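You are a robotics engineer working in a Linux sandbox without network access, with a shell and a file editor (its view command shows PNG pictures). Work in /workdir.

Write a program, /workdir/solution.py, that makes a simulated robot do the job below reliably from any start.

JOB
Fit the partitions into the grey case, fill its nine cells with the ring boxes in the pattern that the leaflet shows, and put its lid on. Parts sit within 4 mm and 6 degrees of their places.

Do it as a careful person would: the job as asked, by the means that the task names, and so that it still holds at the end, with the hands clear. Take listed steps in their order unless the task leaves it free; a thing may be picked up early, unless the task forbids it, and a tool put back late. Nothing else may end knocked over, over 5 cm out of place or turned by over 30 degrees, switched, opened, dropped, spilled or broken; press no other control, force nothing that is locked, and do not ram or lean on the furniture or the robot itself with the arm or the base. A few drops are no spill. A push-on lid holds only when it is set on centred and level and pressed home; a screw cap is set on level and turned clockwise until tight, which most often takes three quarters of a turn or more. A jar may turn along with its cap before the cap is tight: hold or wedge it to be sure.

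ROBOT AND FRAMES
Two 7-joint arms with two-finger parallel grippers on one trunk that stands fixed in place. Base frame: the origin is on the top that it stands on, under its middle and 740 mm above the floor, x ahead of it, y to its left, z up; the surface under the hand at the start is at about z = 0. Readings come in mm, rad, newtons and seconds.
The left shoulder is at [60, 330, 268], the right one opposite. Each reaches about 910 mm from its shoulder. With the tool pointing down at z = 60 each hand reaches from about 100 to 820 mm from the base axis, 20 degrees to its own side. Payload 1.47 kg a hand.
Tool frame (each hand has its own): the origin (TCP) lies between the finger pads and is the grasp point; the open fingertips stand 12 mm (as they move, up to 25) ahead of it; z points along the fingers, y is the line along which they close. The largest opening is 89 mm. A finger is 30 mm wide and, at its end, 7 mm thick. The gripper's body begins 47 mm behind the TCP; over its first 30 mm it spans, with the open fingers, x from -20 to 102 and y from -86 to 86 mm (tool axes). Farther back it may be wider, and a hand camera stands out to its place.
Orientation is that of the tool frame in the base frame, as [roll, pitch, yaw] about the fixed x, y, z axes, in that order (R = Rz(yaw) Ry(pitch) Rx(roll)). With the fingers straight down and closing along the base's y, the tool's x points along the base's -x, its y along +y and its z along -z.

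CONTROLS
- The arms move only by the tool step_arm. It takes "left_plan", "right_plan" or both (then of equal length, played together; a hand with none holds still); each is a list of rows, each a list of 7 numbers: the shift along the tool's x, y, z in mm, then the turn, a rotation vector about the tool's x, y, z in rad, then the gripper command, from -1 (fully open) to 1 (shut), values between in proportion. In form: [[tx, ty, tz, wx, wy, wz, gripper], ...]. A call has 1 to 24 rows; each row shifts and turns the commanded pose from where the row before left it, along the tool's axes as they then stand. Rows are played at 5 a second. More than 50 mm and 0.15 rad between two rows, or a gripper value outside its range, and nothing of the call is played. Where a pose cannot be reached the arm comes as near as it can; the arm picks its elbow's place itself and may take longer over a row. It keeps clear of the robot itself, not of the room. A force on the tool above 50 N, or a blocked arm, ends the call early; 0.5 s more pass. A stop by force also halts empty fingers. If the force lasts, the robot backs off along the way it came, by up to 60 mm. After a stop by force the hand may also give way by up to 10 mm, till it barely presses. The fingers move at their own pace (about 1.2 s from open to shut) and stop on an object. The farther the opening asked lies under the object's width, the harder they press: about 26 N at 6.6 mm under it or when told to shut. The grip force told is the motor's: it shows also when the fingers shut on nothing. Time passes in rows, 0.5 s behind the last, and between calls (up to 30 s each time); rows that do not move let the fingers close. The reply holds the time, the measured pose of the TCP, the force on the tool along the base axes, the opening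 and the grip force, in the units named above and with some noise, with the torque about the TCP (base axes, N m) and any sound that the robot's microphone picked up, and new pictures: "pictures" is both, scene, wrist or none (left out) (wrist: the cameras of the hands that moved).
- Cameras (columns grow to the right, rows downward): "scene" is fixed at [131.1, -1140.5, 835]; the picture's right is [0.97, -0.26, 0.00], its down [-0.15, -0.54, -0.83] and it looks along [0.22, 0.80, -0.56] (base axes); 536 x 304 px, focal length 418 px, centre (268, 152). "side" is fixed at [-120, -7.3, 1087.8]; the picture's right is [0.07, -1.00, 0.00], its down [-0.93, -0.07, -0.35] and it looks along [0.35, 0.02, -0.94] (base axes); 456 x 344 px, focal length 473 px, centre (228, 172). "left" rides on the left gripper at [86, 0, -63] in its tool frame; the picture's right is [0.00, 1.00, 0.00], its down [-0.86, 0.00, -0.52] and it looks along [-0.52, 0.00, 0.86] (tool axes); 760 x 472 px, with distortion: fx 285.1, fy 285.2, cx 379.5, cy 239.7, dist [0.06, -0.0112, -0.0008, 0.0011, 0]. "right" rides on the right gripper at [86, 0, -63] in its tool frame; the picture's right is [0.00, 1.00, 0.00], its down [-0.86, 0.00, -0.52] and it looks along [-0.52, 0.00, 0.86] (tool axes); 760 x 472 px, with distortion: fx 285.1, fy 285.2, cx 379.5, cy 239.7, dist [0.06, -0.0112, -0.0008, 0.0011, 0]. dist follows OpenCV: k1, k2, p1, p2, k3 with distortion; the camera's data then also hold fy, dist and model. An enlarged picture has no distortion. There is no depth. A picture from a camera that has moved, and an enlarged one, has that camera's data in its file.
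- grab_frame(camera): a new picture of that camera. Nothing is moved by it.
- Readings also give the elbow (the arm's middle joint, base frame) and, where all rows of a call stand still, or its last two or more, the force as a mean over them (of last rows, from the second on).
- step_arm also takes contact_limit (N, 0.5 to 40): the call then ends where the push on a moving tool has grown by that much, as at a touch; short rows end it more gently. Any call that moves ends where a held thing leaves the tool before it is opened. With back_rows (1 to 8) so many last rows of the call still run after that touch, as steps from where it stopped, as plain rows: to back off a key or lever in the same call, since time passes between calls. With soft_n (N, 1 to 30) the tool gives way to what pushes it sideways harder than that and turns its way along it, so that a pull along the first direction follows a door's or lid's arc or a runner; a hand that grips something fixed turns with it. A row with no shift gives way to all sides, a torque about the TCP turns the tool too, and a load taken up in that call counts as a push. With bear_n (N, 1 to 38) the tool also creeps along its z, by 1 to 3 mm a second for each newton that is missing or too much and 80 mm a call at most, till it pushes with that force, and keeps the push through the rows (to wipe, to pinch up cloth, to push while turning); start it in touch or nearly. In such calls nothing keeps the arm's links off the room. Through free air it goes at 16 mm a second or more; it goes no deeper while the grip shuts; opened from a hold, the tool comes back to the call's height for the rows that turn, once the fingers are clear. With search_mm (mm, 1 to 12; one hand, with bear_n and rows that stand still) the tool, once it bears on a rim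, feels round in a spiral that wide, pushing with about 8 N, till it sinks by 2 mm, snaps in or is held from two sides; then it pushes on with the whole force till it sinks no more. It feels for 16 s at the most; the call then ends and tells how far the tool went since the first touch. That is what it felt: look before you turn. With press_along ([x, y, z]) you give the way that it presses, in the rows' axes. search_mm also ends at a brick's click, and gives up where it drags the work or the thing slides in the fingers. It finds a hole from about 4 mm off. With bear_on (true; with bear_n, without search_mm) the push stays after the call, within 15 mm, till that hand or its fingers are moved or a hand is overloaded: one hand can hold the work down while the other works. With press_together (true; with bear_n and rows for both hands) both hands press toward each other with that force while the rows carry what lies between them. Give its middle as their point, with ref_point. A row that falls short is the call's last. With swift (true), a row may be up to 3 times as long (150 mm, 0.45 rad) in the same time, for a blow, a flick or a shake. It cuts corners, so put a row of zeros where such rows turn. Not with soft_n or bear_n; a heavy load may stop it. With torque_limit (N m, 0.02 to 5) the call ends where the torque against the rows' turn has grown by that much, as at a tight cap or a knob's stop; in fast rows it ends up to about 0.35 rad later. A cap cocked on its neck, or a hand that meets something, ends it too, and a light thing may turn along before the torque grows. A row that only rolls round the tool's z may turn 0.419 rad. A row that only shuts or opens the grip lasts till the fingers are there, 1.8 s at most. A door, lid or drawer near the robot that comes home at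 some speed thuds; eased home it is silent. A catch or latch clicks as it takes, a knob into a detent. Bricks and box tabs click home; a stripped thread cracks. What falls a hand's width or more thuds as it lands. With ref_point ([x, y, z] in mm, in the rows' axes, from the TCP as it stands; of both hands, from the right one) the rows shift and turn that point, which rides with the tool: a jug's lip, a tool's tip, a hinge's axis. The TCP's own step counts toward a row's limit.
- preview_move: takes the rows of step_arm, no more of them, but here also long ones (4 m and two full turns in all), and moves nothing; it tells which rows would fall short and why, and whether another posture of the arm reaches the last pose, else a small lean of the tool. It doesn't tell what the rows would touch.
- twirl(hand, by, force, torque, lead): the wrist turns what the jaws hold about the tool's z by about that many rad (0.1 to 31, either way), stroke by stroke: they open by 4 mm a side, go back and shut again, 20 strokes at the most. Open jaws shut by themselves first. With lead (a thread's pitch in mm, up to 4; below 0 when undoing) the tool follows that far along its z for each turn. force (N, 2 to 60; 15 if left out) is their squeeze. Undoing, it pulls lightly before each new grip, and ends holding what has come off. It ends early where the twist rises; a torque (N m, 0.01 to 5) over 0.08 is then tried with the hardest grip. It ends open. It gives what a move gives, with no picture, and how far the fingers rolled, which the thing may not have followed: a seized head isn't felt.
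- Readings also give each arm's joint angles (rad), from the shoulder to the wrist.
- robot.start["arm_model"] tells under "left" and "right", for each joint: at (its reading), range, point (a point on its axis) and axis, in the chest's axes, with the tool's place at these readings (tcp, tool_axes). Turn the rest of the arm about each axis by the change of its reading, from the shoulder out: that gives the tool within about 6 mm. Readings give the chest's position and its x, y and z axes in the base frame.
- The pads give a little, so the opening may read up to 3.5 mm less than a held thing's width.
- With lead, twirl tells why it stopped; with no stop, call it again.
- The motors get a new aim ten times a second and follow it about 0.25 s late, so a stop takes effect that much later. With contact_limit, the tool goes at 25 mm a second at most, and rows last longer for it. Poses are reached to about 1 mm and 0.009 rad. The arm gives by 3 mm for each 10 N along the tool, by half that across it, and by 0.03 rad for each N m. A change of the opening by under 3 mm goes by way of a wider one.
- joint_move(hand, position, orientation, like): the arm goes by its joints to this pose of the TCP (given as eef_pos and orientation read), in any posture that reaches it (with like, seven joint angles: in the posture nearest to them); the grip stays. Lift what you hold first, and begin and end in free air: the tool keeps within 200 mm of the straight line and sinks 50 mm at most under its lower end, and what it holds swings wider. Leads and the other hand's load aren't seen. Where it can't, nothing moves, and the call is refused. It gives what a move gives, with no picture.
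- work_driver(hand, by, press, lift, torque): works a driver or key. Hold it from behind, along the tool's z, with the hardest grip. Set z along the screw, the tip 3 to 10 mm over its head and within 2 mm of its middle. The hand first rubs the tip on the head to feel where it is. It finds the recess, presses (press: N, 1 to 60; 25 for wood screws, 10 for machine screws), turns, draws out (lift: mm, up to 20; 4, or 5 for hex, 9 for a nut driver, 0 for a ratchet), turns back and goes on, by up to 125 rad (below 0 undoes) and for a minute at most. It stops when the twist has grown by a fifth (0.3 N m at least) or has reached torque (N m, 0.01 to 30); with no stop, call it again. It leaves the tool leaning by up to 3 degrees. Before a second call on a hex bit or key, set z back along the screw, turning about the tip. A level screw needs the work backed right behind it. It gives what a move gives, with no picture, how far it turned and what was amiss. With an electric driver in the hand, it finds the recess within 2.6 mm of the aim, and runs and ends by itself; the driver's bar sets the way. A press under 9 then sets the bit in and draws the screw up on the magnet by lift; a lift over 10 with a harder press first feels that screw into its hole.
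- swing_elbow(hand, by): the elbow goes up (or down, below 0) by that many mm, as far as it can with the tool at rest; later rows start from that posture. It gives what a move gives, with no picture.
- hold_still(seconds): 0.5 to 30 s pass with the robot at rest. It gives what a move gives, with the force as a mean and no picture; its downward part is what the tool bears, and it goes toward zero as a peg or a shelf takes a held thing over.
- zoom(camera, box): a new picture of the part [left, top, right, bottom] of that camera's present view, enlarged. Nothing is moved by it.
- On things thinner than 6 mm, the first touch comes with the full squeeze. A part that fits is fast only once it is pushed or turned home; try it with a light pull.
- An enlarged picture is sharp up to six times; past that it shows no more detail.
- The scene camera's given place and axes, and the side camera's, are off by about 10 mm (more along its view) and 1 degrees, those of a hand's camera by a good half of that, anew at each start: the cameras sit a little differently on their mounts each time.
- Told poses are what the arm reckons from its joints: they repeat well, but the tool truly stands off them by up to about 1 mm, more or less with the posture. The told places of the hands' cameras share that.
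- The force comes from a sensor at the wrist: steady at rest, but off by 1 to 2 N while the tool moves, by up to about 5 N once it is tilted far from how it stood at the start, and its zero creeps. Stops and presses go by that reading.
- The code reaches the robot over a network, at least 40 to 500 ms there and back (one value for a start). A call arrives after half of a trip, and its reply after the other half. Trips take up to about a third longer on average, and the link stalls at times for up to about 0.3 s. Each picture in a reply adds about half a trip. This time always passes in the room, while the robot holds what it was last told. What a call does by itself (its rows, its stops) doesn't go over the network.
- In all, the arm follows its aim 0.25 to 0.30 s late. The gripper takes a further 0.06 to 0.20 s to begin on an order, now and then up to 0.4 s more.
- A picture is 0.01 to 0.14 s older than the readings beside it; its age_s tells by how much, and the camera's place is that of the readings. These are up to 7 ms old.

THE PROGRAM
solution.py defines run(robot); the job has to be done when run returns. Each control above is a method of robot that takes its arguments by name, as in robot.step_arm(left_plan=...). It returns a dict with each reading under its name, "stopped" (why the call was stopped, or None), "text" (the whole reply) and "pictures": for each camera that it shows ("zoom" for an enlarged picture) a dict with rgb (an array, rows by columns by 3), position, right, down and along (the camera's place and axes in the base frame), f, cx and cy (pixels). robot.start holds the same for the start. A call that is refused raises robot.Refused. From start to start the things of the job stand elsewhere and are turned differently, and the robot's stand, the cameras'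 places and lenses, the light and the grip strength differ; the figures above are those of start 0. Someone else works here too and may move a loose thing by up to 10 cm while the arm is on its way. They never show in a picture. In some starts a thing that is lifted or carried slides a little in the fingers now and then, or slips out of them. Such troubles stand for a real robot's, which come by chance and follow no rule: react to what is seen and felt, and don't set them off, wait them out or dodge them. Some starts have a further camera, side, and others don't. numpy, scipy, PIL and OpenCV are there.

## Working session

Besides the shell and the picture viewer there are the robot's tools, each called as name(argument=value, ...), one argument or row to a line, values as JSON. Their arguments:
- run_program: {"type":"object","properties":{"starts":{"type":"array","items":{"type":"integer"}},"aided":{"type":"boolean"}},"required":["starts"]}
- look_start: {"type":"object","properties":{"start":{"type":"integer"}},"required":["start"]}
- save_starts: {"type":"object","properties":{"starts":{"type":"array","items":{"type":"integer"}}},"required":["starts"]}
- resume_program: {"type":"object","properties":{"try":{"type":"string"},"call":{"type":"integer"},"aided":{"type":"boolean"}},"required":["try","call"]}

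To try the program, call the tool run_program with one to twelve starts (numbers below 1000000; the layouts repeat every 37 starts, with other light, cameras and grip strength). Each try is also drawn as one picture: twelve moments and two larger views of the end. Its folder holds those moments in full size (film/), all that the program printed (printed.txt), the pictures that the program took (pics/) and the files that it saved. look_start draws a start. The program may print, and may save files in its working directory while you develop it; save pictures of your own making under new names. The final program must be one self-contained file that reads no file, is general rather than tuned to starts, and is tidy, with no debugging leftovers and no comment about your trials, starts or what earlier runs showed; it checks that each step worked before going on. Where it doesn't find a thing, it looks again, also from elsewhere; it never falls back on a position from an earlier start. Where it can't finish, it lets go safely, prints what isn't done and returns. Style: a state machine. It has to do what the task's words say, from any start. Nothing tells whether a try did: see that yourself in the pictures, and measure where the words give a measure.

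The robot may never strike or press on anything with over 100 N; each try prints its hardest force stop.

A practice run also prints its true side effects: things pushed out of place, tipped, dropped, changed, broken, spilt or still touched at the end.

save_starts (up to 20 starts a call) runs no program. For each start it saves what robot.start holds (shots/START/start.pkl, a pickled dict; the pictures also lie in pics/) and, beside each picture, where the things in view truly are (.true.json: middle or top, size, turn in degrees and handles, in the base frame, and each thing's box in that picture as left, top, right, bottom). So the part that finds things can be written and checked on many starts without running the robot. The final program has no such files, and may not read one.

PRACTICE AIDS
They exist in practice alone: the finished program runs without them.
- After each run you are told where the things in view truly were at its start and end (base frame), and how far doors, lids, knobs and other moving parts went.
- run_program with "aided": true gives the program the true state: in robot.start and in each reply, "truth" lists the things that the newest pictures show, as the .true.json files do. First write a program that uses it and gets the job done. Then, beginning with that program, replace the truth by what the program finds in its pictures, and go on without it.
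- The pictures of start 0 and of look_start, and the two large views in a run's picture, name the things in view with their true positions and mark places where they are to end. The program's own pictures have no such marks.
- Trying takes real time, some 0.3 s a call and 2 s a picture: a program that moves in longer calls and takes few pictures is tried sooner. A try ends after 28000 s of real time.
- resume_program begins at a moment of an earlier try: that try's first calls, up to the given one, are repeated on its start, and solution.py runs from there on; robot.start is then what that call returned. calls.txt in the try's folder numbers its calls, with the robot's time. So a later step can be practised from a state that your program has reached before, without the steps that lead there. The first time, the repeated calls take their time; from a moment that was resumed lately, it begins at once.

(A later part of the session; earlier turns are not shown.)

```bash
cd /workdir; mkdir -p tmp; cat > tools.py <<'E'
import pickle, json, glob, numpy as np, cv2
def load(i):
    s=pickle.load(open(f'/workdir/shots/{i}/start.pkl','rb'))
    th={}
    T=[]
    for f in glob.glob(f'/workdir/shots/{i}/pics/*.true.json'):
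        for t in json.load(open(f))['things']:
            k=(t['name'],tuple(t['centre']))
            if k not in th:
                th[k]=t; T.append(t)
    return s,T
def save(name,rgb):
    cv2.imwrite('/workdir/tmp/'+name, cv2.cvtColor(np.ascontiguousarray(rgb),cv2.COLOR_RGB2BGR))
E
python3 -c "
from tools import *
for i in range(37):
    s,T=load(i)
    print(i,list(s['pictures']),s['left_eef_pos'],s['right_eef_pos'], s['chest position'])
    for t in sorted(T,key=lambda t:t['name']):
        if 'ring' not in t['name']: print('    ',t['name'],t['centre'],t['size'],t['yaw'],t['tilt'],t['foot_top_z'])
    print('    ',[(t['name'].split()[0],int(t['centre'][0]),int(t['centre'][1])) for t in sorted(T,key=lambda t:t['name']) if 'ring' in t['name']], set(tuple(t['size']) for t in T if 'ring' in t['name']))
" > tmp/all.txt; head -c 28000 tmp/all.txt
```

```text
0 ['scene', 'right', 'left', 'side'] [381.9, 261.2, 306.7] [434.7, -158.2, 237.9] [-0.1, 0.1, 268.0]
     case leaflet [578.0, 47.0, 133.0] [420.0, 193.0, 265.0] -89.0 0 [0.0, 265.0]
     long partition [229.0, -265.0, 17.0] [199.0, 3.0, 22.0] -90.0 0 [6.0, 28.0]
     long partition [263.0, -265.0, 17.0] [199.0, 3.0, 22.0] -90.0 0 [6.0, 28.0]
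     short partition [297.0, -265.0, 17.0] [163.0, 3.0, 22.0] -90.0 0 [6.0, 28.0]
     short partition [331.0, -265.0, 17.0] [163.0, 3.0, 22.0] -90.0 0 [6.0, 28.0]
     trade case [365.0, -10.0, 13.0] [207.0, 171.0, 26.0] -90.0 0 [0.0, 26.0]
     window lid [498.0, -299.0, 24.0] [214.0, 178.0, 48.0] 5.0 0 [0.0, 48.0]
     [('blue', 192, 10), ('blue', 161, 209), ('cream', 381, 315), ('cream', 503, 338), ('green', 206, 307), ('green', 187, -70), ('red', 192, 100), ('red', 335, 399), ('yellow', 405, 183)] {(54.0, 40.0, 40.0)}
1 ['scene', 'right', 'left', 'side'] [451.5, 104.5, 265.7] [448.0, -322.9, 283.3] [0.1, 0.1, 268.2]
     case leaflet [611.0, 17.0, 133.0] [420.0, 193.0, 265.0] -92.0 0 [0.0, 265.0]
     long partition [229.0, -315.0, 17.0] [199.0, 3.0, 22.0] -90.0 0 [6.0, 28.0]
     long partition [263.0, -315.0, 17.0] [199.0, 3.0, 22.0] -90.0 0 [6.0, 28.0]
     short partition [297.0, -304.0, 17.0] [163.0, 3.0, 22.0] -90.0 0 [6.0, 28.0]
     short partition [331.0, -315.0, 17.0] [163.0, 3.0, 22.0] -90.0 0 [6.0, 28.0]
     trade case [365.0, -60.0, 13.0] [207.0, 171.0, 26.0] -90.0 0 [0.0, 26.0]
     window lid [513.0, -370.0, 24.0] [214.0, 178.0, 48.0] 81.0 0 [0.0, 48.0]
     [('blue', 217, -137), ('blue', 461, 344), ('cream', 381, 139), ('cream', 162, 155), ('green', 289, 252), ('green', 122, 223), ('red', 251, 162), ('red', 426, 264), ('yellow', 158, -51)] {(54.0, 40.0, 40.0)}
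2 ['scene', 'right', 'left', 'side'] [445.5, 123.1, 261.1] [339.5, -196.0, 342.1] [-0.0, -0.1, 267.9]
     case leaflet [625.0, -23.0, 133.0] [420.0, 193.0, 265.0] -90.0 0 [0.0, 265.0]
     long partition [229.0, -365.0, 17.0] [199.0, 3.0, 22.0] -90.0 0 [6.0, 28.0]
     long partition [263.0, -365.0, 17.0] [199.0, 3.0, 22.0] -90.0 0 [6.0, 28.0]
     short partition [297.0, -365.0, 17.0] [163.0, 3.0, 22.0] -90.0 0 [6.0, 28.0]
     short partition [331.0, -365.0, 17.0] [163.0, 3.0, 22.0] -90.0 0 [6.0, 28.0]
     trade case [365.0, -110.0, 13.0] [207.0, 171.0, 26.0] -90.0 0 [0.0, 26.0]
     window lid [570.0, -385.0, 24.0] [214.0, 178.0, 48.0] -26.0 0 [0.0, 48.0]
     [('blue', 393, 115), ('blue', 216, -6), ('cream', 351, 280), ('cream', 377, 196), ('green', 146, 170), ('green', 207, -120), ('red', 229, 102), ('red', 472, 146), ('yellow', 277, 210)] {(54.0, 40.0, 40.0)}
3 ['scene', 'right', 'left', 'side'] [450.3, 105.2, 238.0] [333.8, -204.7, 346.1] [-0.1, -0.0, 267.9]
     case leaflet [538.0, 96.0, 133.0] [420.0, 193.0, 265.0] -90.0 0 [0.0, 265.0]
     long partition [179.0, -265.0, 17.0] [199.0, 3.0, 22.0] -90.0 0 [6.0, 28.0]
     long partition [213.0, -265.0, 17.0] [199.0, 3.0, 22.0] -90.0 0 [6.0, 28.0]
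     short partition [247.0, -265.0, 17.0] [163.0, 3.0, 22.0] -90.0 0 [6.0, 28.0]
     short partition [281.0, -265.0, 17.0] [163.0, 3.0, 22.0] -90.0 0 [6.0, 28.0]
     trade case [315.0, -10.0, 13.0] [207.0, 171.0, 26.0] -90.0 0 [0.0, 26.0]
     window lid [534.0, -289.0, 24.0] [214.0, 178.0, 48.0] -73.0 0 [0.0, 48.0]
     [('blue', 79, -116), ('blue', 265, 285), ('cream', 224, 207), ('cream', 145, 52), ('green', 306, 423), ('green', 342, 220), ('red', 123, 202), ('red', 364, 315), ('yellow', 153, -32)] {(54.0, 40.0, 40.0)}
4 ['scene', 'right', 'left', 'side'] [382.5, 85.4, 316.4] [468.5, -245.7, 245.4] [-0.0, -0.0, 268.0]
     case leaflet [625.0, 7.0, 133.0] [420.0, 193.0, 265.0] -90.0 0 [0.0, 265.0]
     long partition [229.0, -315.0, 17.0] [199.0, 3.0, 22.0] -90.0 0 [6.0, 28.0]
     long partition [263.0, -315.0, 17.0] [199.0, 3.0, 22.0] -90.0 0 [6.0, 28.0]
     short partition [297.0, -315.0, 17.0] [163.0, 3.0, 22.0] -90.0 0 [6.0, 28.0]
     short partition [331.0, -315.0, 17.0] [163.0, 3.0, 22.0] -90.0 0 [6.0, 28.0]
     trade case [365.0, -60.0, 13.0] [207.0, 171.0, 26.0] -90.0 0 [0.0, 26.0]
     window lid [521.0, -383.0, 24.0] [214.0, 178.0, 48.0] -175.0 0 [0.0, 48.0]
     [('blue', 171, 319), ('blue', 189, -62), ('cream', 468, 209), ('cream', 171, 73), ('green', 377, 229), ('green', 361, 129), ('red', 591, 320), ('red', 231, 168), ('yellow', 477, 122)] {(54.0, 40.0, 40.0)}
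5 ['scene', 'right', 'left', 'side'] [460.6, 46.2, 245.3] [360.8, -290.0, 328.2] [-0.1, -0.1, 267.9]
     case leaflet [627.0, 39.0, 133.0] [420.0, 193.0, 265.0] -91.0 0 [0.0, 265.0]
     long partition [229.0, -365.0, 17.0] [199.0, 3.0, 22.0] -90.0 0 [6.0, 28.0]
     long partition [263.0, -365.0, 17.0] [199.0, 3.0, 22.0] -90.0 0 [6.0, 28.0]
     short partition [297.0, -365.0, 17.0] [163.0, 3.0, 22.0] -90.0 0 [6.0, 28.0]
     short partition [331.0, -365.0, 17.0] [163.0, 3.0, 22.0] -90.0 0 [6.0, 28.0]
     trade case [365.0, -110.0, 13.0] [207.0, 171.0, 26.0] -90.0 0 [0.0, 26.0]
     window lid [482.0, -386.0, 24.0] [214.0, 178.0, 48.0] -179.0 0 [0.0, 48.0]
     [('blue', 459, 225), ('blue', 120, -54), ('cream', 340, 268), ('cream', 431, 54), ('green', 234, 115), ('green', 193, -3), ('red', 201, 241), ('red', 326, 88), ('yellow', 341, 169)] {(54.0, 40.0, 40.0)}
6 ['scene', 'right', 'left', 'side'] [374.6, 441.5, 309.1] [389.6, 38.6, 289.2] [0.0, -0.0, 267.9]
     case leaflet [624.0, 220.0, 133.0] [420.0, 193.0, 265.0] -90.0 0 [0.0, 265.0]
     long partition [229.0, -115.0, 17.0] [199.0, 3.0, 22.0] -90.0 0 [6.0, 28.0]
     long partition [263.0, -115.0, 17.0] [199.0, 3.0, 22.0] -90.0 0 [6.0, 28.0]
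     short partition [297.0, -115.0, 17.0] [163.0, 3.0, 22.0] -90.0 0 [6.0, 28.0]
     short partition [331.0, -115.0, 17.0] [163.0, 3.0, 22.0] -90.0 0 [6.0, 28.0]
     trade case [365.0, 140.0, 13.0] [207.0, 171.0, 26.0] -90.0 0 [0.0, 26.0]
     window lid [546.0, -168.0, 24.0] [214.0, 178.0, 48.0] 116.0 0 [0.0, 48.0]
     [('blue', 262, 459), ('blue', 134, 82), ('cream', 133, 464), ('cream', 446, 427), ('green', 502, 512), ('green', 132, 164), ('red', 237, 380), ('red', 192, 243), ('yellow', 465, 313)] {(54.0, 40.0, 40.0)}
7 ['scene', 'right', 'left', 'side'] [407.9, 494.4, 262.4] [457.6, 70.3, 274.1] [0.0, -0.0, 268.1]
     case leaflet [585.0, 267.0, 133.0] [420.0, 193.0, 265.0] -86.0 0 [0.0, 265.0]
     long partition [229.0, -115.0, 17.0] [199.0, 3.0, 22.0] -90.0 0 [6.0, 28.0]
     long partition [263.0, -115.0, 17.0] [199.0, 3.0, 22.0] -90.0 0 [6.0, 28.0]
     short partition [297.0, -115.0, 17.0] [163.0, 3.0, 22.0] -90.0 0 [6.0, 28.0]
     short partition [331.0, -115.0, 17.0] [163.0, 3.0, 22.0] -90.0 0 [6.0, 28.0]
     trade case [365.0, 140.0, 13.0] [207.0, 171.0, 26.0] -90.0 0 [0.0, 26.0]
     window lid [520.0, -139.0, 24.0] [214.0, 178.0, 48.0] -100.0 0 [0.0, 48.0]
     [('blue', 393, 573), ('blue', 109, 462), ('cream', 202, 198), ('cream', 292, 571), ('green', 323, 476), ('green', 120, 204), ('red', 276, 353), ('red', 402, 319), ('yellow', 584, 537)] {(54.0, 40.0, 40.0)}
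8 ['scene', 'right', 'left', 'side'] [418.1, 198.6, 277.3] [484.6, -96.3, 245.1] [-0.0, -0.0, 268.1]
     case leaflet [621.0, 131.0, 133.0] [420.0, 193.0, 265.0] -89.0 0 [0.0, 265.0]
     long partition [229.0, -215.0, 17.0] [199.0, 3.0, 22.0] -90.0 0 [6.0, 28.0]
     long partition [263.0, -215.0, 17.0] [199.0, 3.0, 22.0] -90.0 0 [6.0, 28.0]
     short partition [297.0, -215.0, 17.0] [163.0, 3.0, 22.0] -90.0 0 [6.0, 28.0]
     short partition [331.0, -215.0, 17.0] [163.0, 3.0, 22.0] -90.0 0 [6.0, 28.0]
     trade case [365.0, 40.0, 13.0] [207.0, 171.0, 26.0] -90.0 0 [0.0, 26.0]
     window lid [509.0, -260.0, 24.0] [214.0, 178.0, 48.0] 159.0 0 [0.0, 48.0]
     [('blue', 237, 100), ('blue', 404, 416), ('cream', 218, 411), ('cream', 290, 245), ('green', 529, 437), ('green', 151, 51), ('red', 363, 327), ('red', 377, 246), ('yellow', 310, 490)] {(54.0, 40.0, 40.0)}
9 ['scene', 'right', 'left', 'side'] [419.0, 196.5, 316.2] [439.7, -143.7, 237.8] [0.1, 0.0, 267.8]
     case leaflet [618.0, 35.0, 133.0] [420.0, 193.0, 265.0] -91.0 0 [0.0, 265.0]
     long partition [229.0, -315.0, 17.0] [199.0, 3.0, 22.0] -90.0 0 [6.0, 28.0]
     long partition [263.0, -315.0, 17.0] [199.0, 3.0, 22.0] -90.0 0 [6.0, 28.0]
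     short partition [297.0, -315.0, 17.0] [163.0, 3.0, 22.0] -90.0 0 [6.0, 28.0]
     short partition [331.0, -315.0, 17.0] [163.0, 3.0, 22.0] -90.0 0 [6.0, 28.0]
     trade case [365.0, -60.0, 13.0] [207.0, 171.0, 26.0] -90.0 0 [0.0, 26.0]
     window lid [550.0, -338.0, 24.0] [214.0, 178.0, 48.0] 78.0 0 [0.0, 48.0]
     [('blue', 450, 149), ('blue', 281, 230), ('cream', 190, 259), ('cream', 172, 113), ('green', 425, 275), ('green', 194, -53), ('red', 317, 150), ('red', 306, 399), ('yellow', 558, 335)] {(54.0, 40.0, 40.0)}
10 ['scene', 'right', 'left', 'side'] [379.9, 95.6, 309.5] [431.9, -319.2, 253.5] [0.0, 0.0, 268.0]
     case leaflet [593.0, 10.0, 133.0] [420.0, 193.0, 265.0] -87.0 0 [0.0, 265.0]
     long partition [229.0, -315.0, 17.0] [199.0, 3.0, 22.0] -90.0 0 [6.0, 28.0]
     long partition [263.0, -315.0, 17.0] [199.0, 3.0, 22.0] -90.0 0 [6.0, 28.0]
     short partition [297.0, -315.0, 17.0] [163.0, 3.0, 22.0] -90.0 0 [6.0, 28.0]
     short partition [331.0, -315.0, 17.0] [163.0, 3.0, 22.0] -90.0 0 [6.0, 28.0]
     trade case [365.0, -60.0, 13.0] [207.0, 171.0, 26.0] -90.0 0 [0.0, 26.0]
     window lid [570.0, -373.0, 24.0] [214.0, 178.0, 48.0] -49.0 0 [0.0, 48.0]
     [('blue', 211, -66), ('blue', 125, -41), ('cream', 390, 229), ('cream', 305, 325), ('green', 105, 163), ('green', 477, 291), ('red', 309, 202), ('red', 240, 114), ('yellow', 395, 98)] {(54.0, 40.0, 40.0)}
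11 ['scene', 'right', 'left', 'side'] [428.7, 173.9, 306.7] [418.0, -198.6, 310.4] [-0.1, -0.0, 268.0]
     case leaflet [625.0, 16.0, 133.0] [420.0, 193.0, 265.0] -88.0 0 [0.0, 265.0]
     long partition [229.0, -315.0, 17.0] [199.0, 3.0, 22.0] -90.0 0 [6.0, 28.0]
     long partition [263.0, -315.0, 17.0] [199.0, 3.0, 22.0] -90.0 0 [6.0, 28.0]
     short partition [297.0, -315.0, 17.0] [163.0, 3.0, 22.0] -90.0 0 [6.0, 28.0]
     short partition [331.0, -315.0, 17.0] [163.0, 3.0, 22.0] -90.0 0 [6.0, 28.0]
     trade case [365.0, -60.0, 13.0] [207.0, 171.0, 26.0] -90.0 0 [0.0, 26.0]
     window lid [510.0, -353.0, 24.0] [214.0, 178.0, 48.0] -149.0 0 [0.0, 48.0]
     [('blue', 457, 319), ('blue', 203, 315), ('cream', 305, 339), ('cream', 425, 175), ('green', 195, 64), ('green', 153, -27), ('red', 150, 155), ('red', 273, 98), ('yellow', 294, 181)] {(54.0, 40.0, 40.0)}
12 ['scene', 'right', 'left', 'side'] [430.6, 170.1, 242.7] [549.9, -330.4, 243.0] [-0.0, 0.1, 268.0]
     case leaflet [588.0, -36.0, 133.0] [420.0, 193.0, 265.0] -84.0 0 [0.0, 265.0]
     long partition [229.0, -365.0, 17.0] [199.0, 3.0, 22.0] -90.0 0 [6.0, 28.0]
     long partition [263.0, -365.0, 17.0] [199.0, 3.0, 22.0] -90.0 0 [6.0, 28.0]
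     short partition [297.0, -365.0, 17.0] [163.0, 3.0, 22.0] -90.0 0 [6.0, 28.0]
     short partition [330.0, -357.0, 17.0] [163.0, 3.0, 22.0] -90.0 0 [6.0, 28.0]
     trade case [365.0, -110.0, 13.0] [207.0, 171.0, 26.0] -90.0 0 [0.0, 26.0]
     window lid [530.0, -424.0, 24.0] [214.0, 178.0, 48.0] -63.0 0 [0.0, 48.0]
     [('blue', 265, 52), ('blue', 122, -44), ('cream', 356, 181), ('cream', 121, 243), ('green', 440, 251), ('green', 206, -146), ('red', 224, 170), ('red', 399, 326), ('yellow', 345, 95)] {(54.0, 40.0, 40.0)}
13 ['scene', 'right', 'left', 'side'] [391.0, 508.1, 280.0] [390.3, 31.5, 314.2] [-0.2, 0.0, 268.0]
     case leaflet [624.0, 220.0, 133.0] [420.0, 193.0, 265.0] -90.0 0 [0.0, 265.0]
     long partition [229.0, -115.0, 17.0] [199.0, 3.0, 22.0] -90.0 0 [6.0, 28.0]
     long partition [263.0, -115.0, 17.0] [199.0, 3.0, 22.0] -90.0 0 [6.0, 28.0]
     short partition [297.0, -115.0, 17.0] [163.0, 3.0, 22.0] -90.0 0 [6.0, 28.0]
     short partition [331.0, -115.0, 17.0] [163.0, 3.0, 22.0] -90.0 0 [6.0, 28.0]
     trade case [365.0, 140.0, 13.0] [207.0, 171.0, 26.0] -90.0 0 [0.0, 26.0]
     window lid [505.0, -156.0, 24.0] [214.0, 178.0, 48.0] -157.0 0 [0.0, 48.0]
     [('blue', 145, 501), ('blue', 473, 315), ('cream', 201, 190), ('cream', 561, 532), ('green', 389, 368), ('green', 359, 289), ('red', 282, 347), ('red', 267, 500), ('yellow', 423, 452)] {(54.0, 40.0, 40.0)}
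14 ['scene', 'right', 'left', 'side'] [396.5, 237.2, 336.8] [382.7, -82.3, 302.0] [0.0, 0.0, 267.8]
     case leaflet [567.0, 74.0, 133.0] [420.0, 193.0, 265.0] -87.0 0 [0.0, 265.0]
     long partition [179.0, -265.0, 17.0] [199.0, 3.0, 22.0] -90.0 0 [6.0, 28.0]
     long partition [213.0, -265.0, 17.0] [199.0, 3.0, 22.0] -90.0 0 [6.0, 28.0]
     short partition [247.0, -265.0, 17.0] [163.0, 3.0, 22.0] -90.0 0 [6.0, 28.0]
     short partition [281.0, -265.0, 17.0] [163.0, 3.0, 22.0] -90.0 0 [6.0, 28.0]
     trade case [315.0, -10.0, 13.0] [207.0, 171.0, 26.0] -90.0 0 [0.0, 26.0]
     window lid [468.0, -318.0, 24.0] [214.0, 178.0, 48.0] -95.0 0 [0.0, 48.0]
     [('blue', 155, -4), ('blue', 170, 254), ('cream', 127, 83), ('cream', 421, 466), ('green', 389, 243), ('green', 400, 157), ('red', 341, 311), ('red', 234, 408), ('yellow', 255, 258)] {(54.0, 40.0, 40.0)}
15 ['scene', 'right', 'left', 'side'] [370.6, 126.0, 304.3] [415.7, -203.0, 295.5] [-0.1, -0.0, 268.1]
     case leaflet [622.0, 73.0, 133.0] [420.0, 193.0, 265.0] -91.0 0 [0.0, 265.0]
     long partition [229.0, -265.0, 17.0] [199.0, 3.0, 22.0] -90.0 0 [6.0, 28.0]
     long partition [263.0, -265.0, 17.0] [199.0, 3.0, 22.0] -90.0 0 [6.0, 28.0]
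     short partition [297.0, -265.0, 17.0] [163.0, 3.0, 22.0] -90.0 0 [6.0, 28.0]
     short partition [331.0, -265.0, 17.0] [163.0, 3.0, 22.0] -90.0 0 [6.0, 28.0]
     trade case [365.0, -10.0, 13.0] [207.0, 171.0, 26.0] -90.0 0 [0.0, 26.0]
     window lid [569.0, -304.0, 24.0] [214.0, 178.0, 48.0] -57.0 0 [0.0, 48.0]
     [('blue', 83, -53), ('blue', 388, 222), ('cream', 175, 59), ('cream', 262, 185), ('green', 356, 387), ('green', 74, 123), ('red', 297, 287), ('red', 546, 354), ('yellow', 389, 313)] {(54.0, 40.0, 40.0)}
16 ['scene', 'right', 'left', 'side'] [384.5, 73.2, 320.5] [339.1, -196.5, 345.9] [0.0, -0.1, 268.1]
     case leaflet [580.0, -26.0, 133.0] [420.0, 193.0, 265.0] -90.0 0 [0.0, 265.0]
     long partition [179.0, -365.0, 17.0] [199.0, 3.0, 22.0] -90.0 0 [6.0, 28.0]
     long partition [213.0, -365.0, 17.0] [199.0, 3.0, 22.0] -90.0 0 [6.0, 28.0]
     short partition [247.0, -365.0, 17.0] [163.0, 3.0, 22.0] -90.0 0 [6.0, 28.0]
     short partition [281.0, -365.0, 17.0] [163.0, 3.0, 22.0] -90.0 0 [6.0, 28.0]
     trade case [315.0, -110.0, 13.0] [207.0, 171.0, 26.0] -90.0 0 [0.0, 26.0]
     window lid [496.0, -436.0, 24.0] [214.0, 178.0, 48.0] 173.0 0 [0.0, 48.0]
     [('blue', 238, 343), ('blue', 142, -84), ('cream', 212, 47), ('cream', 406, 207), ('green', 437, 303), ('green', 345, 80), ('red', 118, 99), ('red', 425, 64), ('yellow', 39, 195)] {(54.0, 40.0, 40.0)}
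17 ['scene', 'right', 'left', 'side'] [457.9, 232.4, 296.4] [447.2, -119.8, 249.0] [-0.1, -0.0, 268.0]
     case leaflet [626.0, 152.0, 133.0] [420.0, 193.0, 265.0] -92.0 0 [0.0, 265.0]
     long partition [229.0, -215.0, 17.0] [199.0, 3.0, 22.0] -90.0 0 [6.0, 28.0]
     long partition [263.0, -215.0, 17.0] [199.0, 3.0, 22.0] -90.0 0 [6.0, 28.0]
     short partition [297.0, -215.0, 17.0] [163.0, 3.0, 22.0] -90.0 0 [6.0, 28.0]
     short partition [331.0, -215.0, 17.0] [163.0, 3.0, 22.0] -90.0 0 [6.0, 28.0]
     trade case [365.0, 40.0, 13.0] [207.0, 171.0, 26.0] -90.0 0 [0.0, 26.0]
     window lid [515.0, -254.0, 24.0] [214.0, 178.0, 48.0] 74.0 0 [0.0, 48.0]
     [('blue', 486, 91), ('blue', 291, 404), ('cream', 273, 268), ('cream', 358, 310), ('green', 451, 385), ('green', 462, 221), ('red', 127, 85), ('red', 152, 227), ('yellow', 488, 510)] {(54.0, 40.0, 40.0)}
18 ['scene', 'right', 'left', 'side'] [379.8, 96.0, 312.9] [375.0, -271.2, 313.5] [0.0, -0.0, 267.8]
     case leaflet [592.0, -5.0, 133.0] [420.0, 193.0, 265.0] -95.0 0 [0.0, 265.0]
     long partition [229.0, -315.0, 17.0] [199.0, 3.0, 22.0] -90.0 0 [6.0, 28.0]
     long partition [263.0, -315.0, 17.0] [199.0, 3.0, 22.0] -90.0 0 [6.0, 28.0]
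     short partition [297.0, -315.0, 17.0] [163.0, 3.0, 22.0] -90.0 0 [6.0, 28.0]
     short partition [331.0, -315.0, 17.0] [163.0, 3.0, 22.0] -90.0 0 [6.0, 28.0]
     trade case [365.0, -60.0, 13.0] [207.0, 171.0, 26.0] -90.0 0 [0.0, 26.0]
     window lid [486.0, -365.0, 24.0] [214.0, 178.0, 48.0] 20.0 0 [0.0, 48.0]
     [('blue', 214, -47), ('blue', 394, 121), ('cream', 241, 346), ('cream', 345, 333), ('green', 509, 272), ('green', 241, 111), ('red', 271, 192), ('red', 78, 118), ('yellow', 354, 267)] {(54.0, 40.0, 40.0)}
19 ['scene', 'right', 'left', 'side'] [363.0, 145.8, 345.5] [342.9, -188.8, 341.1] [-0.0, -0.1, 268.0]
     case leaflet [624.0, 20.0, 133.0] [420.0, 193.0, 265.0] -90.0 0 [0.0, 265.0]
     long partition [229.0, -315.0, 17.0] [199.0, 3.0, 22.0] -90.0 0 [6.0, 28.0]
     long partition [263.0, -315.0, 17.0] [199.0, 3.0, 22.0] -90.0 0 [6.0, 28.0]
     short partition [297.0, -315.0, 17.0] [163.0, 3.0, 22.0] -90.0 0 [6.0, 28.0]
     short partition [331.0, -315.0, 17.0] [163.0, 3.0, 22.0] -90.0 0 [6.0, 28.0]
     trade case [365.0, -60.0, 13.0] [207.0, 171.0, 26.0] -90.0 0 [0.0, 26.0]
     window lid [587.0, -382.0, 24.0] [214.0, 178.0, 48.0] -171.0 0 [0.0, 48.0]
     [('blue', 172, -202), ('blue', 226, 3), ('cream', 177, 142), ('cream', 225, 394), ('green', 266, 140), ('green', 489, -29), ('red', 206, 288), ('red', 330, 407), ('yellow', 371, 176)] {(54.0, 40.0, 40.0)}
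20 ['scene', 'right', 'left', 'side'] [68.4, 730.2, 312.8] [462.9, 0.0, 343.3] [-0.2, 0.1, 268.0]
     keeper disc [395.0, -115.0, 8.0] [70.0, 70.0, 16.0] -90.0 0 [0.0, 16.0]
     long partition [179.0, 135.0, 17.0] [199.0, 3.0, 22.0] -90.0 0 [6.0, 28.0]
     long partition [213.0, 135.0, 17.0] [199.0, 3.0, 22.0] -90.0 0 [6.0, 28.0]
     short partition [247.0, 135.0, 17.0] [163.0, 3.0, 22.0] -90.0 0 [6.0, 28.0]
     short partition [281.0, 135.0, 17.0] [163.0, 3.0, 22.0] -90.0 0 [6.0, 28.0]
     small tape reel [440.0, -205.0, 10.0] [58.0, 58.0, 19.0] -90.0 0 [0.0, 19.0]
     window lid [455.0, 69.0, 24.0] [214.0, 178.0, 48.0] -153.0 0 [0.0, 48.0]
     [('blue', 218, 570), ('blue', 111, 466), ('cream', 399, 693), ('cream', 148, 792), ('green', 430, 774), ('green', 210, 691), ('red', 17, 454), ('red', 18, 602), ('yellow', 367, 600)] {(54.0, 40.0, 40.0)}
21 ['scene', 'right', 'left', 'side'] [407.8, 304.9, 268.3] [454.2, -89.8, 240.5] [-0.0, -0.1, 268.0]
     case leaflet [574.0, 54.0, 133.0] [420.0, 193.0, 265.0] -90.0 0 [0.0, 265.0]
     long partition [179.0, -265.0, 17.0] [199.0, 3.0, 22.0] -90.0 0 [6.0, 28.0]
     long partition [213.0, -265.0, 17.0] [199.0, 3.0, 22.0] -90.0 0 [6.0, 28.0]
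     short partition [247.0, -265.0, 17.0] [163.0, 3.0, 22.0] -90.0 0 [6.0, 28.0]
     short partition [281.0, -265.0, 17.0] [163.0, 3.0, 22.0] -90.0 0 [6.0, 28.0]
     trade case [315.0, -10.0, 13.0] [207.0, 171.0, 26.0] -90.0 0 [0.0, 26.0]
     window lid [515.0, -326.0, 24.0] [214.0, 178.0, 48.0] 158.0 0 [0.0, 48.0]
     [('blue', 140, 118), ('blue', 295, 193), ('cream', 353, 449), ('cream', 380, 301), ('green', 242, 423), ('green', 226, 241), ('red', 145, -25), ('red', 224, 340), ('yellow', 400, 177)] {(54.0, 40.0, 40.0)}
22 ['scene', 'right', 'left', 'side'] [413.0, 208.3, 313.5] [439.0, -146.3, 259.5] [0.1, 0.1, 268.0]
     case leaflet [616.0, 23.0, 133.0] [420.0, 193.0, 265.0] -91.0 0 [0.0, 265.0]
     long partition [229.0, -315.0, 17.0] [199.0, 3.0, 22.0] -90.0 0 [6.0, 28.0]
     long partition [263.0, -315.0, 17.0] [199.0, 3.0, 22.0] -90.0 0 [6.0, 28.0]
     short partition [297.0, -315.0, 17.0] [163.0, 3.0, 22.0] -90.0 0 [6.0, 28.0]
     short partition [331.0, -315.0, 17.0] [163.0, 3.0, 22.0] -90.0 0 [6.0, 28.0]
     trade case [365.0, -60.0, 13.0] [207.0, 171.0, 26.0] -90.0 0 [0.0, 26.0]
     window lid [557.0, -371.0, 24.0] [214.0, 178.0, 48.0] 138.0 0 [0.0, 48.0]
     [('blue', 613, 300), ('blue', 200, -89), ('cream', 262, 115), ('cream', 126, 166), ('green', 439, 108), ('green', 112, 46), ('red', 248, 264), ('red', 267, 411), ('yellow', 416, 351)] {(54.0, 40.0, 40.0)}
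23 ['scene', 'right', 'left', 'side'] [345.8, 307.7, 331.6] [462.7, 14.9, 258.9] [-0.2, -0.1, 268.1]
     case leaflet [624.0, 120.0, 133.0] [420.0, 193.0, 265.0] -90.0 0 [0.0, 265.0]
     long partition [229.0, -215.0, 17.0] [199.0, 3.0, 22.0] -90.0 0 [6.0, 28.0]
     long partition [263.0, -215.0, 17.0] [199.0, 3.0, 22.0] -90.0 0 [6.0, 28.0]
     short partition [297.0, -215.0, 17.0] [163.0, 3.0, 22.0] -90.0 0 [6.0, 28.0]
     short partition [331.0, -215.0, 17.0] [163.0, 3.0, 22.0] -90.0 0 [6.0, 28.0]
     trade case [365.0, 40.0, 13.0] [207.0, 171.0, 26.0] -90.0 0 [0.0, 26.0]
     window lid [539.0, -252.0, 24.0] [214.0, 178.0, 48.0] 69.0 0 [0.0, 48.0]
     [('blue', 346, 388), ('blue', 512, 417), ('cream', 264, 279), ('cream', 400, 268), ('green', 460, 346), ('green', 377, 188), ('red', 56, 125), ('red', 186, 443), ('yellow', 211, 43)] {(54.0, 40.0, 40.0)}
24 ['scene', 'right', 'left', 'side'] [457.5, 70.6, 256.3] [440.5, -391.8, 317.9] [0.0, 0.0, 268.2]
     case leaflet [565.0, 78.0, 133.0] [420.0, 193.0, 265.0] -89.0 0 [0.0, 265.0]
     long partition [179.0, -315.0, 17.0] [199.0, 3.0, 22.0] -90.0 0 [6.0, 28.0]
     long partition [213.0, -315.0, 17.0] [199.0, 3.0, 22.0] -90.0 0 [6.0, 28.0]
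     short partition [247.0, -315.0, 17.0] [163.0, 3.0, 22.0] -90.0 0 [6.0, 28.0]
     short partition [281.0, -315.0, 17.0] [163.0, 3.0, 22.0] -90.0 0 [6.0, 28.0]
     trade case [315.0, -60.0, 13.0] [207.0, 171.0, 26.0] -90.0 0 [0.0, 26.0]
     window lid [454.0, -333.0, 24.0] [214.0, 178.0, 48.0] -162.0 0 [0.0, 48.0]
     [('blue', 132, -151), ('blue', 267, 383), ('cream', 402, 356), ('cream', 262, 284), ('green', 110, 228), ('green', 143, -58), ('red', 353, 174), ('red', 229, 130), ('yellow', 394, 104)] {(54.0, 40.0, 40.0)}
25 ['scene', 'right', 'left', 'side'] [382.0, 86.2, 312.6] [406.3, -222.9, 262.2] [-0.0, -0.2, 268.1]
     case leaflet [624.0, 20.0, 133.0] [420.0, 193.0, 265.0] -90.0 0 [0.0, 265.0]
     long partition [229.0, -315.0, 17.0] [199.0, 3.0, 22.0] -90.0 0 [6.0, 28.0]
     long partition [263.0, -315.0, 17.0] [199.0, 3.0, 22.0] -90.0 0 [6.0, 28.0]
     short partition [297.0, -315.0, 17.0] [163.0, 3.0, 22.0] -90.0 0 [6.0, 28.0]
     short partition [331.0, -315.0, 17.0] [163.0, 3.0, 22.0] -90.0 0 [6.0, 28.0]
     trade case [365.0, -60.0, 13.0] [207.0, 171.0, 26.0] -90.0 0 [0.0, 26.0]
     window lid [516.0, -365.0, 24.0] [214.0, 178.0, 48.0] -6.0 0 [0.0, 48.0]
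     [('blue', 150, -83), ('blue', 315, 156), ('cream', 228, 174), ('cream', 456, 238), ('green', 327, 351), ('green', 432, 124), ('red', 484, 379), ('red', 233, 352), ('yellow', 352, 265)] {(54.0, 40.0, 40.0)}
26 ['scene', 'right', 'left', 'side'] [540.4, 55.1, 273.5] [368.8, -279.2, 312.9] [0.1, -0.2, 267.9]
     case leaflet [627.0, 22.0, 133.0] [420.0, 193.0, 265.0] -89.0 0 [0.0, 265.0]
     long partition [229.0, -315.0, 17.0] [199.0, 3.0, 22.0] -90.0 0 [6.0, 28.0]
     long partition [263.0, -315.0, 17.0] [199.0, 3.0, 22.0] -90.0 0 [6.0, 28.0]
     short partition [297.0, -315.0, 17.0] [163.0, 3.0, 22.0] -90.0 0 [6.0, 28.0]
     short partition [331.0, -315.0, 17.0] [163.0, 3.0, 22.0] -90.0 0 [6.0, 28.0]
     trade case [365.0, -60.0, 13.0] [207.0, 171.0, 26.0] -90.0 0 [0.0, 26.0]
     window lid [525.0, -377.0, 24.0] [214.0, 178.0, 48.0] -170.0 0 [0.0, 48.0]
     [('blue', 170, -146), ('blue', 388, 250), ('cream', 213, 305), ('cream', 516, 328), ('green', 310, 130), ('green', 248, 202), ('red', 470, 104), ('red', 191, 67), ('yellow', 109, 132)] {(54.0, 40.0, 40.0)}
27 ['scene', 'right', 'left', 'side'] [387.8, 55.8, 288.8] [402.7, -228.1, 304.5] [-0.1, -0.1, 268.0]
     case leaflet [624.0, 20.0, 133.0] [420.0, 193.0, 265.0] -90.0 0 [0.0, 265.0]
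     long partition [229.0, -315.0, 17.0] [199.0, 3.0, 22.0] -90.0 0 [6.0, 28.0]
     long partition [263.0, -315.0, 17.0] [199.0, 3.0, 22.0] -90.0 0 [6.0, 28.0]
     short partition [297.0, -315.0, 17.0] [163.0, 3.0, 22.0] -90.0 0 [6.0, 28.0]
     short partition [331.0, -315.0, 17.0] [163.0, 3.0, 22.0] -90.0 0 [6.0, 28.0]
     trade case [365.0, -60.0, 13.0] [207.0, 171.0, 26.0] -90.0 0 [0.0, 26.0]
     window lid [542.0, -382.0, 24.0] [214.0, 178.0, 48.0] -168.0 0 [0.0, 48.0]
     [('blue', 489, 11), ('blue', 369, 198), ('cream', 279, 334), ('cream', 445, 261), ('green', 393, 127), ('green', 270, 123), ('red', 520, 288), ('red', 219, 26), ('yellow', 157, -78)] {(54.0, 40.0, 40.0)}
28 ['scene', 'right', 'left', 'side'] [364.9, 140.2, 341.0] [433.7, -161.5, 266.8] [-0.0, -0.2, 268.1]
     case leaflet [617.0, 124.0, 133.0] [420.0, 193.0, 265.0] -89.0 0 [0.0, 265.0]
     long partition [229.0, -265.0, 17.0] [199.0, 3.0, 22.0] -90.0 0 [6.0, 28.0]
     long partition [263.0, -265.0, 17.0] [199.0, 3.0, 22.0] -90.0 0 [6.0, 28.0]
     short partition [297.0, -265.0, 17.0] [163.0, 3.0, 22.0] -90.0 0 [6.0, 28.0]
     short partition [331.0, -265.0, 17.0] [163.0, 3.0, 22.0] -90.0 0 [6.0, 28.0]
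     trade case [365.0, -10.0, 13.0] [207.0, 171.0, 26.0] -90.0 0 [0.0, 26.0]
     window lid [519.0, -298.0, 24.0] [214.0, 178.0, 48.0] -39.0 0 [0.0, 48.0]
     [('blue', 184, -21), ('blue', 343, 409), ('cream', 455, 273), ('cream', 556, 403), ('green', 365, 325), ('green', 250, 398), ('red', 150, 185), ('red', 354, 159), ('yellow', 186, 75)] {(54.0, 40.0, 40.0)}
29 ['scene', 'right', 'left', 'side'] [443.2, 132.8, 238.8] [406.8, -221.1, 255.7] [-0.0, 0.1, 268.1]
     case leaflet [558.0, 10.0, 133.0] [420.0, 193.0, 265.0] -91.0 0 [0.0, 265.0]
     long partition [179.0, -265.0, 17.0] [199.0, 3.0, 22.0] -90.0 0 [6.0, 28.0]
     long partition [213.0, -265.0, 17.0] [199.0, 3.0, 22.0] -90.0 0 [6.0, 28.0]
     short partition [247.0, -265.0, 17.0] [163.0, 3.0, 22.0] -90.0 0 [6.0, 28.0]
     short partition [281.0, -265.0, 17.0] [163.0, 3.0, 22.0] -90.0 0 [6.0, 28.0]
     trade case [315.0, -10.0, 13.0] [207.0, 171.0, 26.0] -90.0 0 [0.0, 26.0]
     window lid [479.0, -349.0, 24.0] [214.0, 178.0, 48.0] 171.0 0 [0.0, 48.0]
     [('blue', 62, 95), ('blue', 140, 448), ('cream', 134, -53), ('cream', 274, 190), ('green', 389, 312), ('green', 301, 454), ('red', 301, 287), ('red', 80, 190), ('yellow', 400, 234)] {(54.0, 40.0, 40.0)}
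30 ['scene', 'right', 'left', 'side'] [419.1, 196.8, 276.6] [549.6, -330.4, 276.9] [0.1, -0.1, 267.9]
     case leaflet [571.0, 52.0, 133.0] [420.0, 193.0, 265.0] -93.0 0 [0.0, 265.0]
     long partition [179.0, -315.0, 17.0] [199.0, 3.0, 22.0] -90.0 0 [6.0, 28.0]
     long partition [213.0, -315.0, 17.0] [199.0, 3.0, 22.0] -90.0 0 [6.0, 28.0]
     short partition [247.0, -315.0, 17.0] [163.0, 3.0, 22.0] -90.0 0 [6.0, 28.0]
     short partition [281.0, -315.0, 17.0] [163.0, 3.0, 22.0] -90.0 0 [6.0, 28.0]
     trade case [315.0, -60.0, 13.0] [207.0, 171.0, 26.0] -90.0 0 [0.0, 26.0]
     window lid [463.0, -345.0, 24.0] [214.0, 178.0, 48.0] -149.0 0 [0.0, 48.0]
     [('blue', 312, 189), ('blue', 133, -3), ('cream', 231, 126), ('cream', 412, 152), ('green', 386, 422), ('green', 78, -169), ('red', 273, 293), ('red', 174, 305), ('yellow', 127, 190)] {(54.0, 40.0, 40.0)}
31 ['scene', 'right', 'left', 'side'] [436.6, 153.9, 271.3] [425.2, -181.8, 252.0] [0.1, -0.1, 268.1]
     case leaflet [612.0, 32.0, 133.0] [420.0, 193.0, 265.0] -93.0 0 [0.0, 265.0]
     long partition [229.0, -315.0, 17.0] [199.0, 3.0, 22.0] -90.0 0 [6.0, 28.0]
     long partition [263.0, -315.0, 17.0] [199.0, 3.0, 22.0] -90.0 0 [6.0, 28.0]
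     short partition [297.0, -315.0, 17.0] [163.0, 3.0, 22.0] -90.0 0 [6.0, 28.0]
     short partition [331.0, -315.0, 17.0] [163.0, 3.0, 22.0] -90.0 0 [6.0, 28.0]
     trade case [365.0, -60.0, 13.0] [207.0, 171.0, 26.0] -90.0 0 [0.0, 26.0]
     window lid [505.0, -326.0, 24.0] [214.0, 178.0, 48.0] 163.0 0 [0.0, 48.0]
     [('blue', 207, 265), ('blue', 548, 312), ('cream', 107, -18), ('cream', 378, 135), ('green', 198, 128), ('green', 217, -101), ('red', 455, 214), ('red', 384, 251), ('
```

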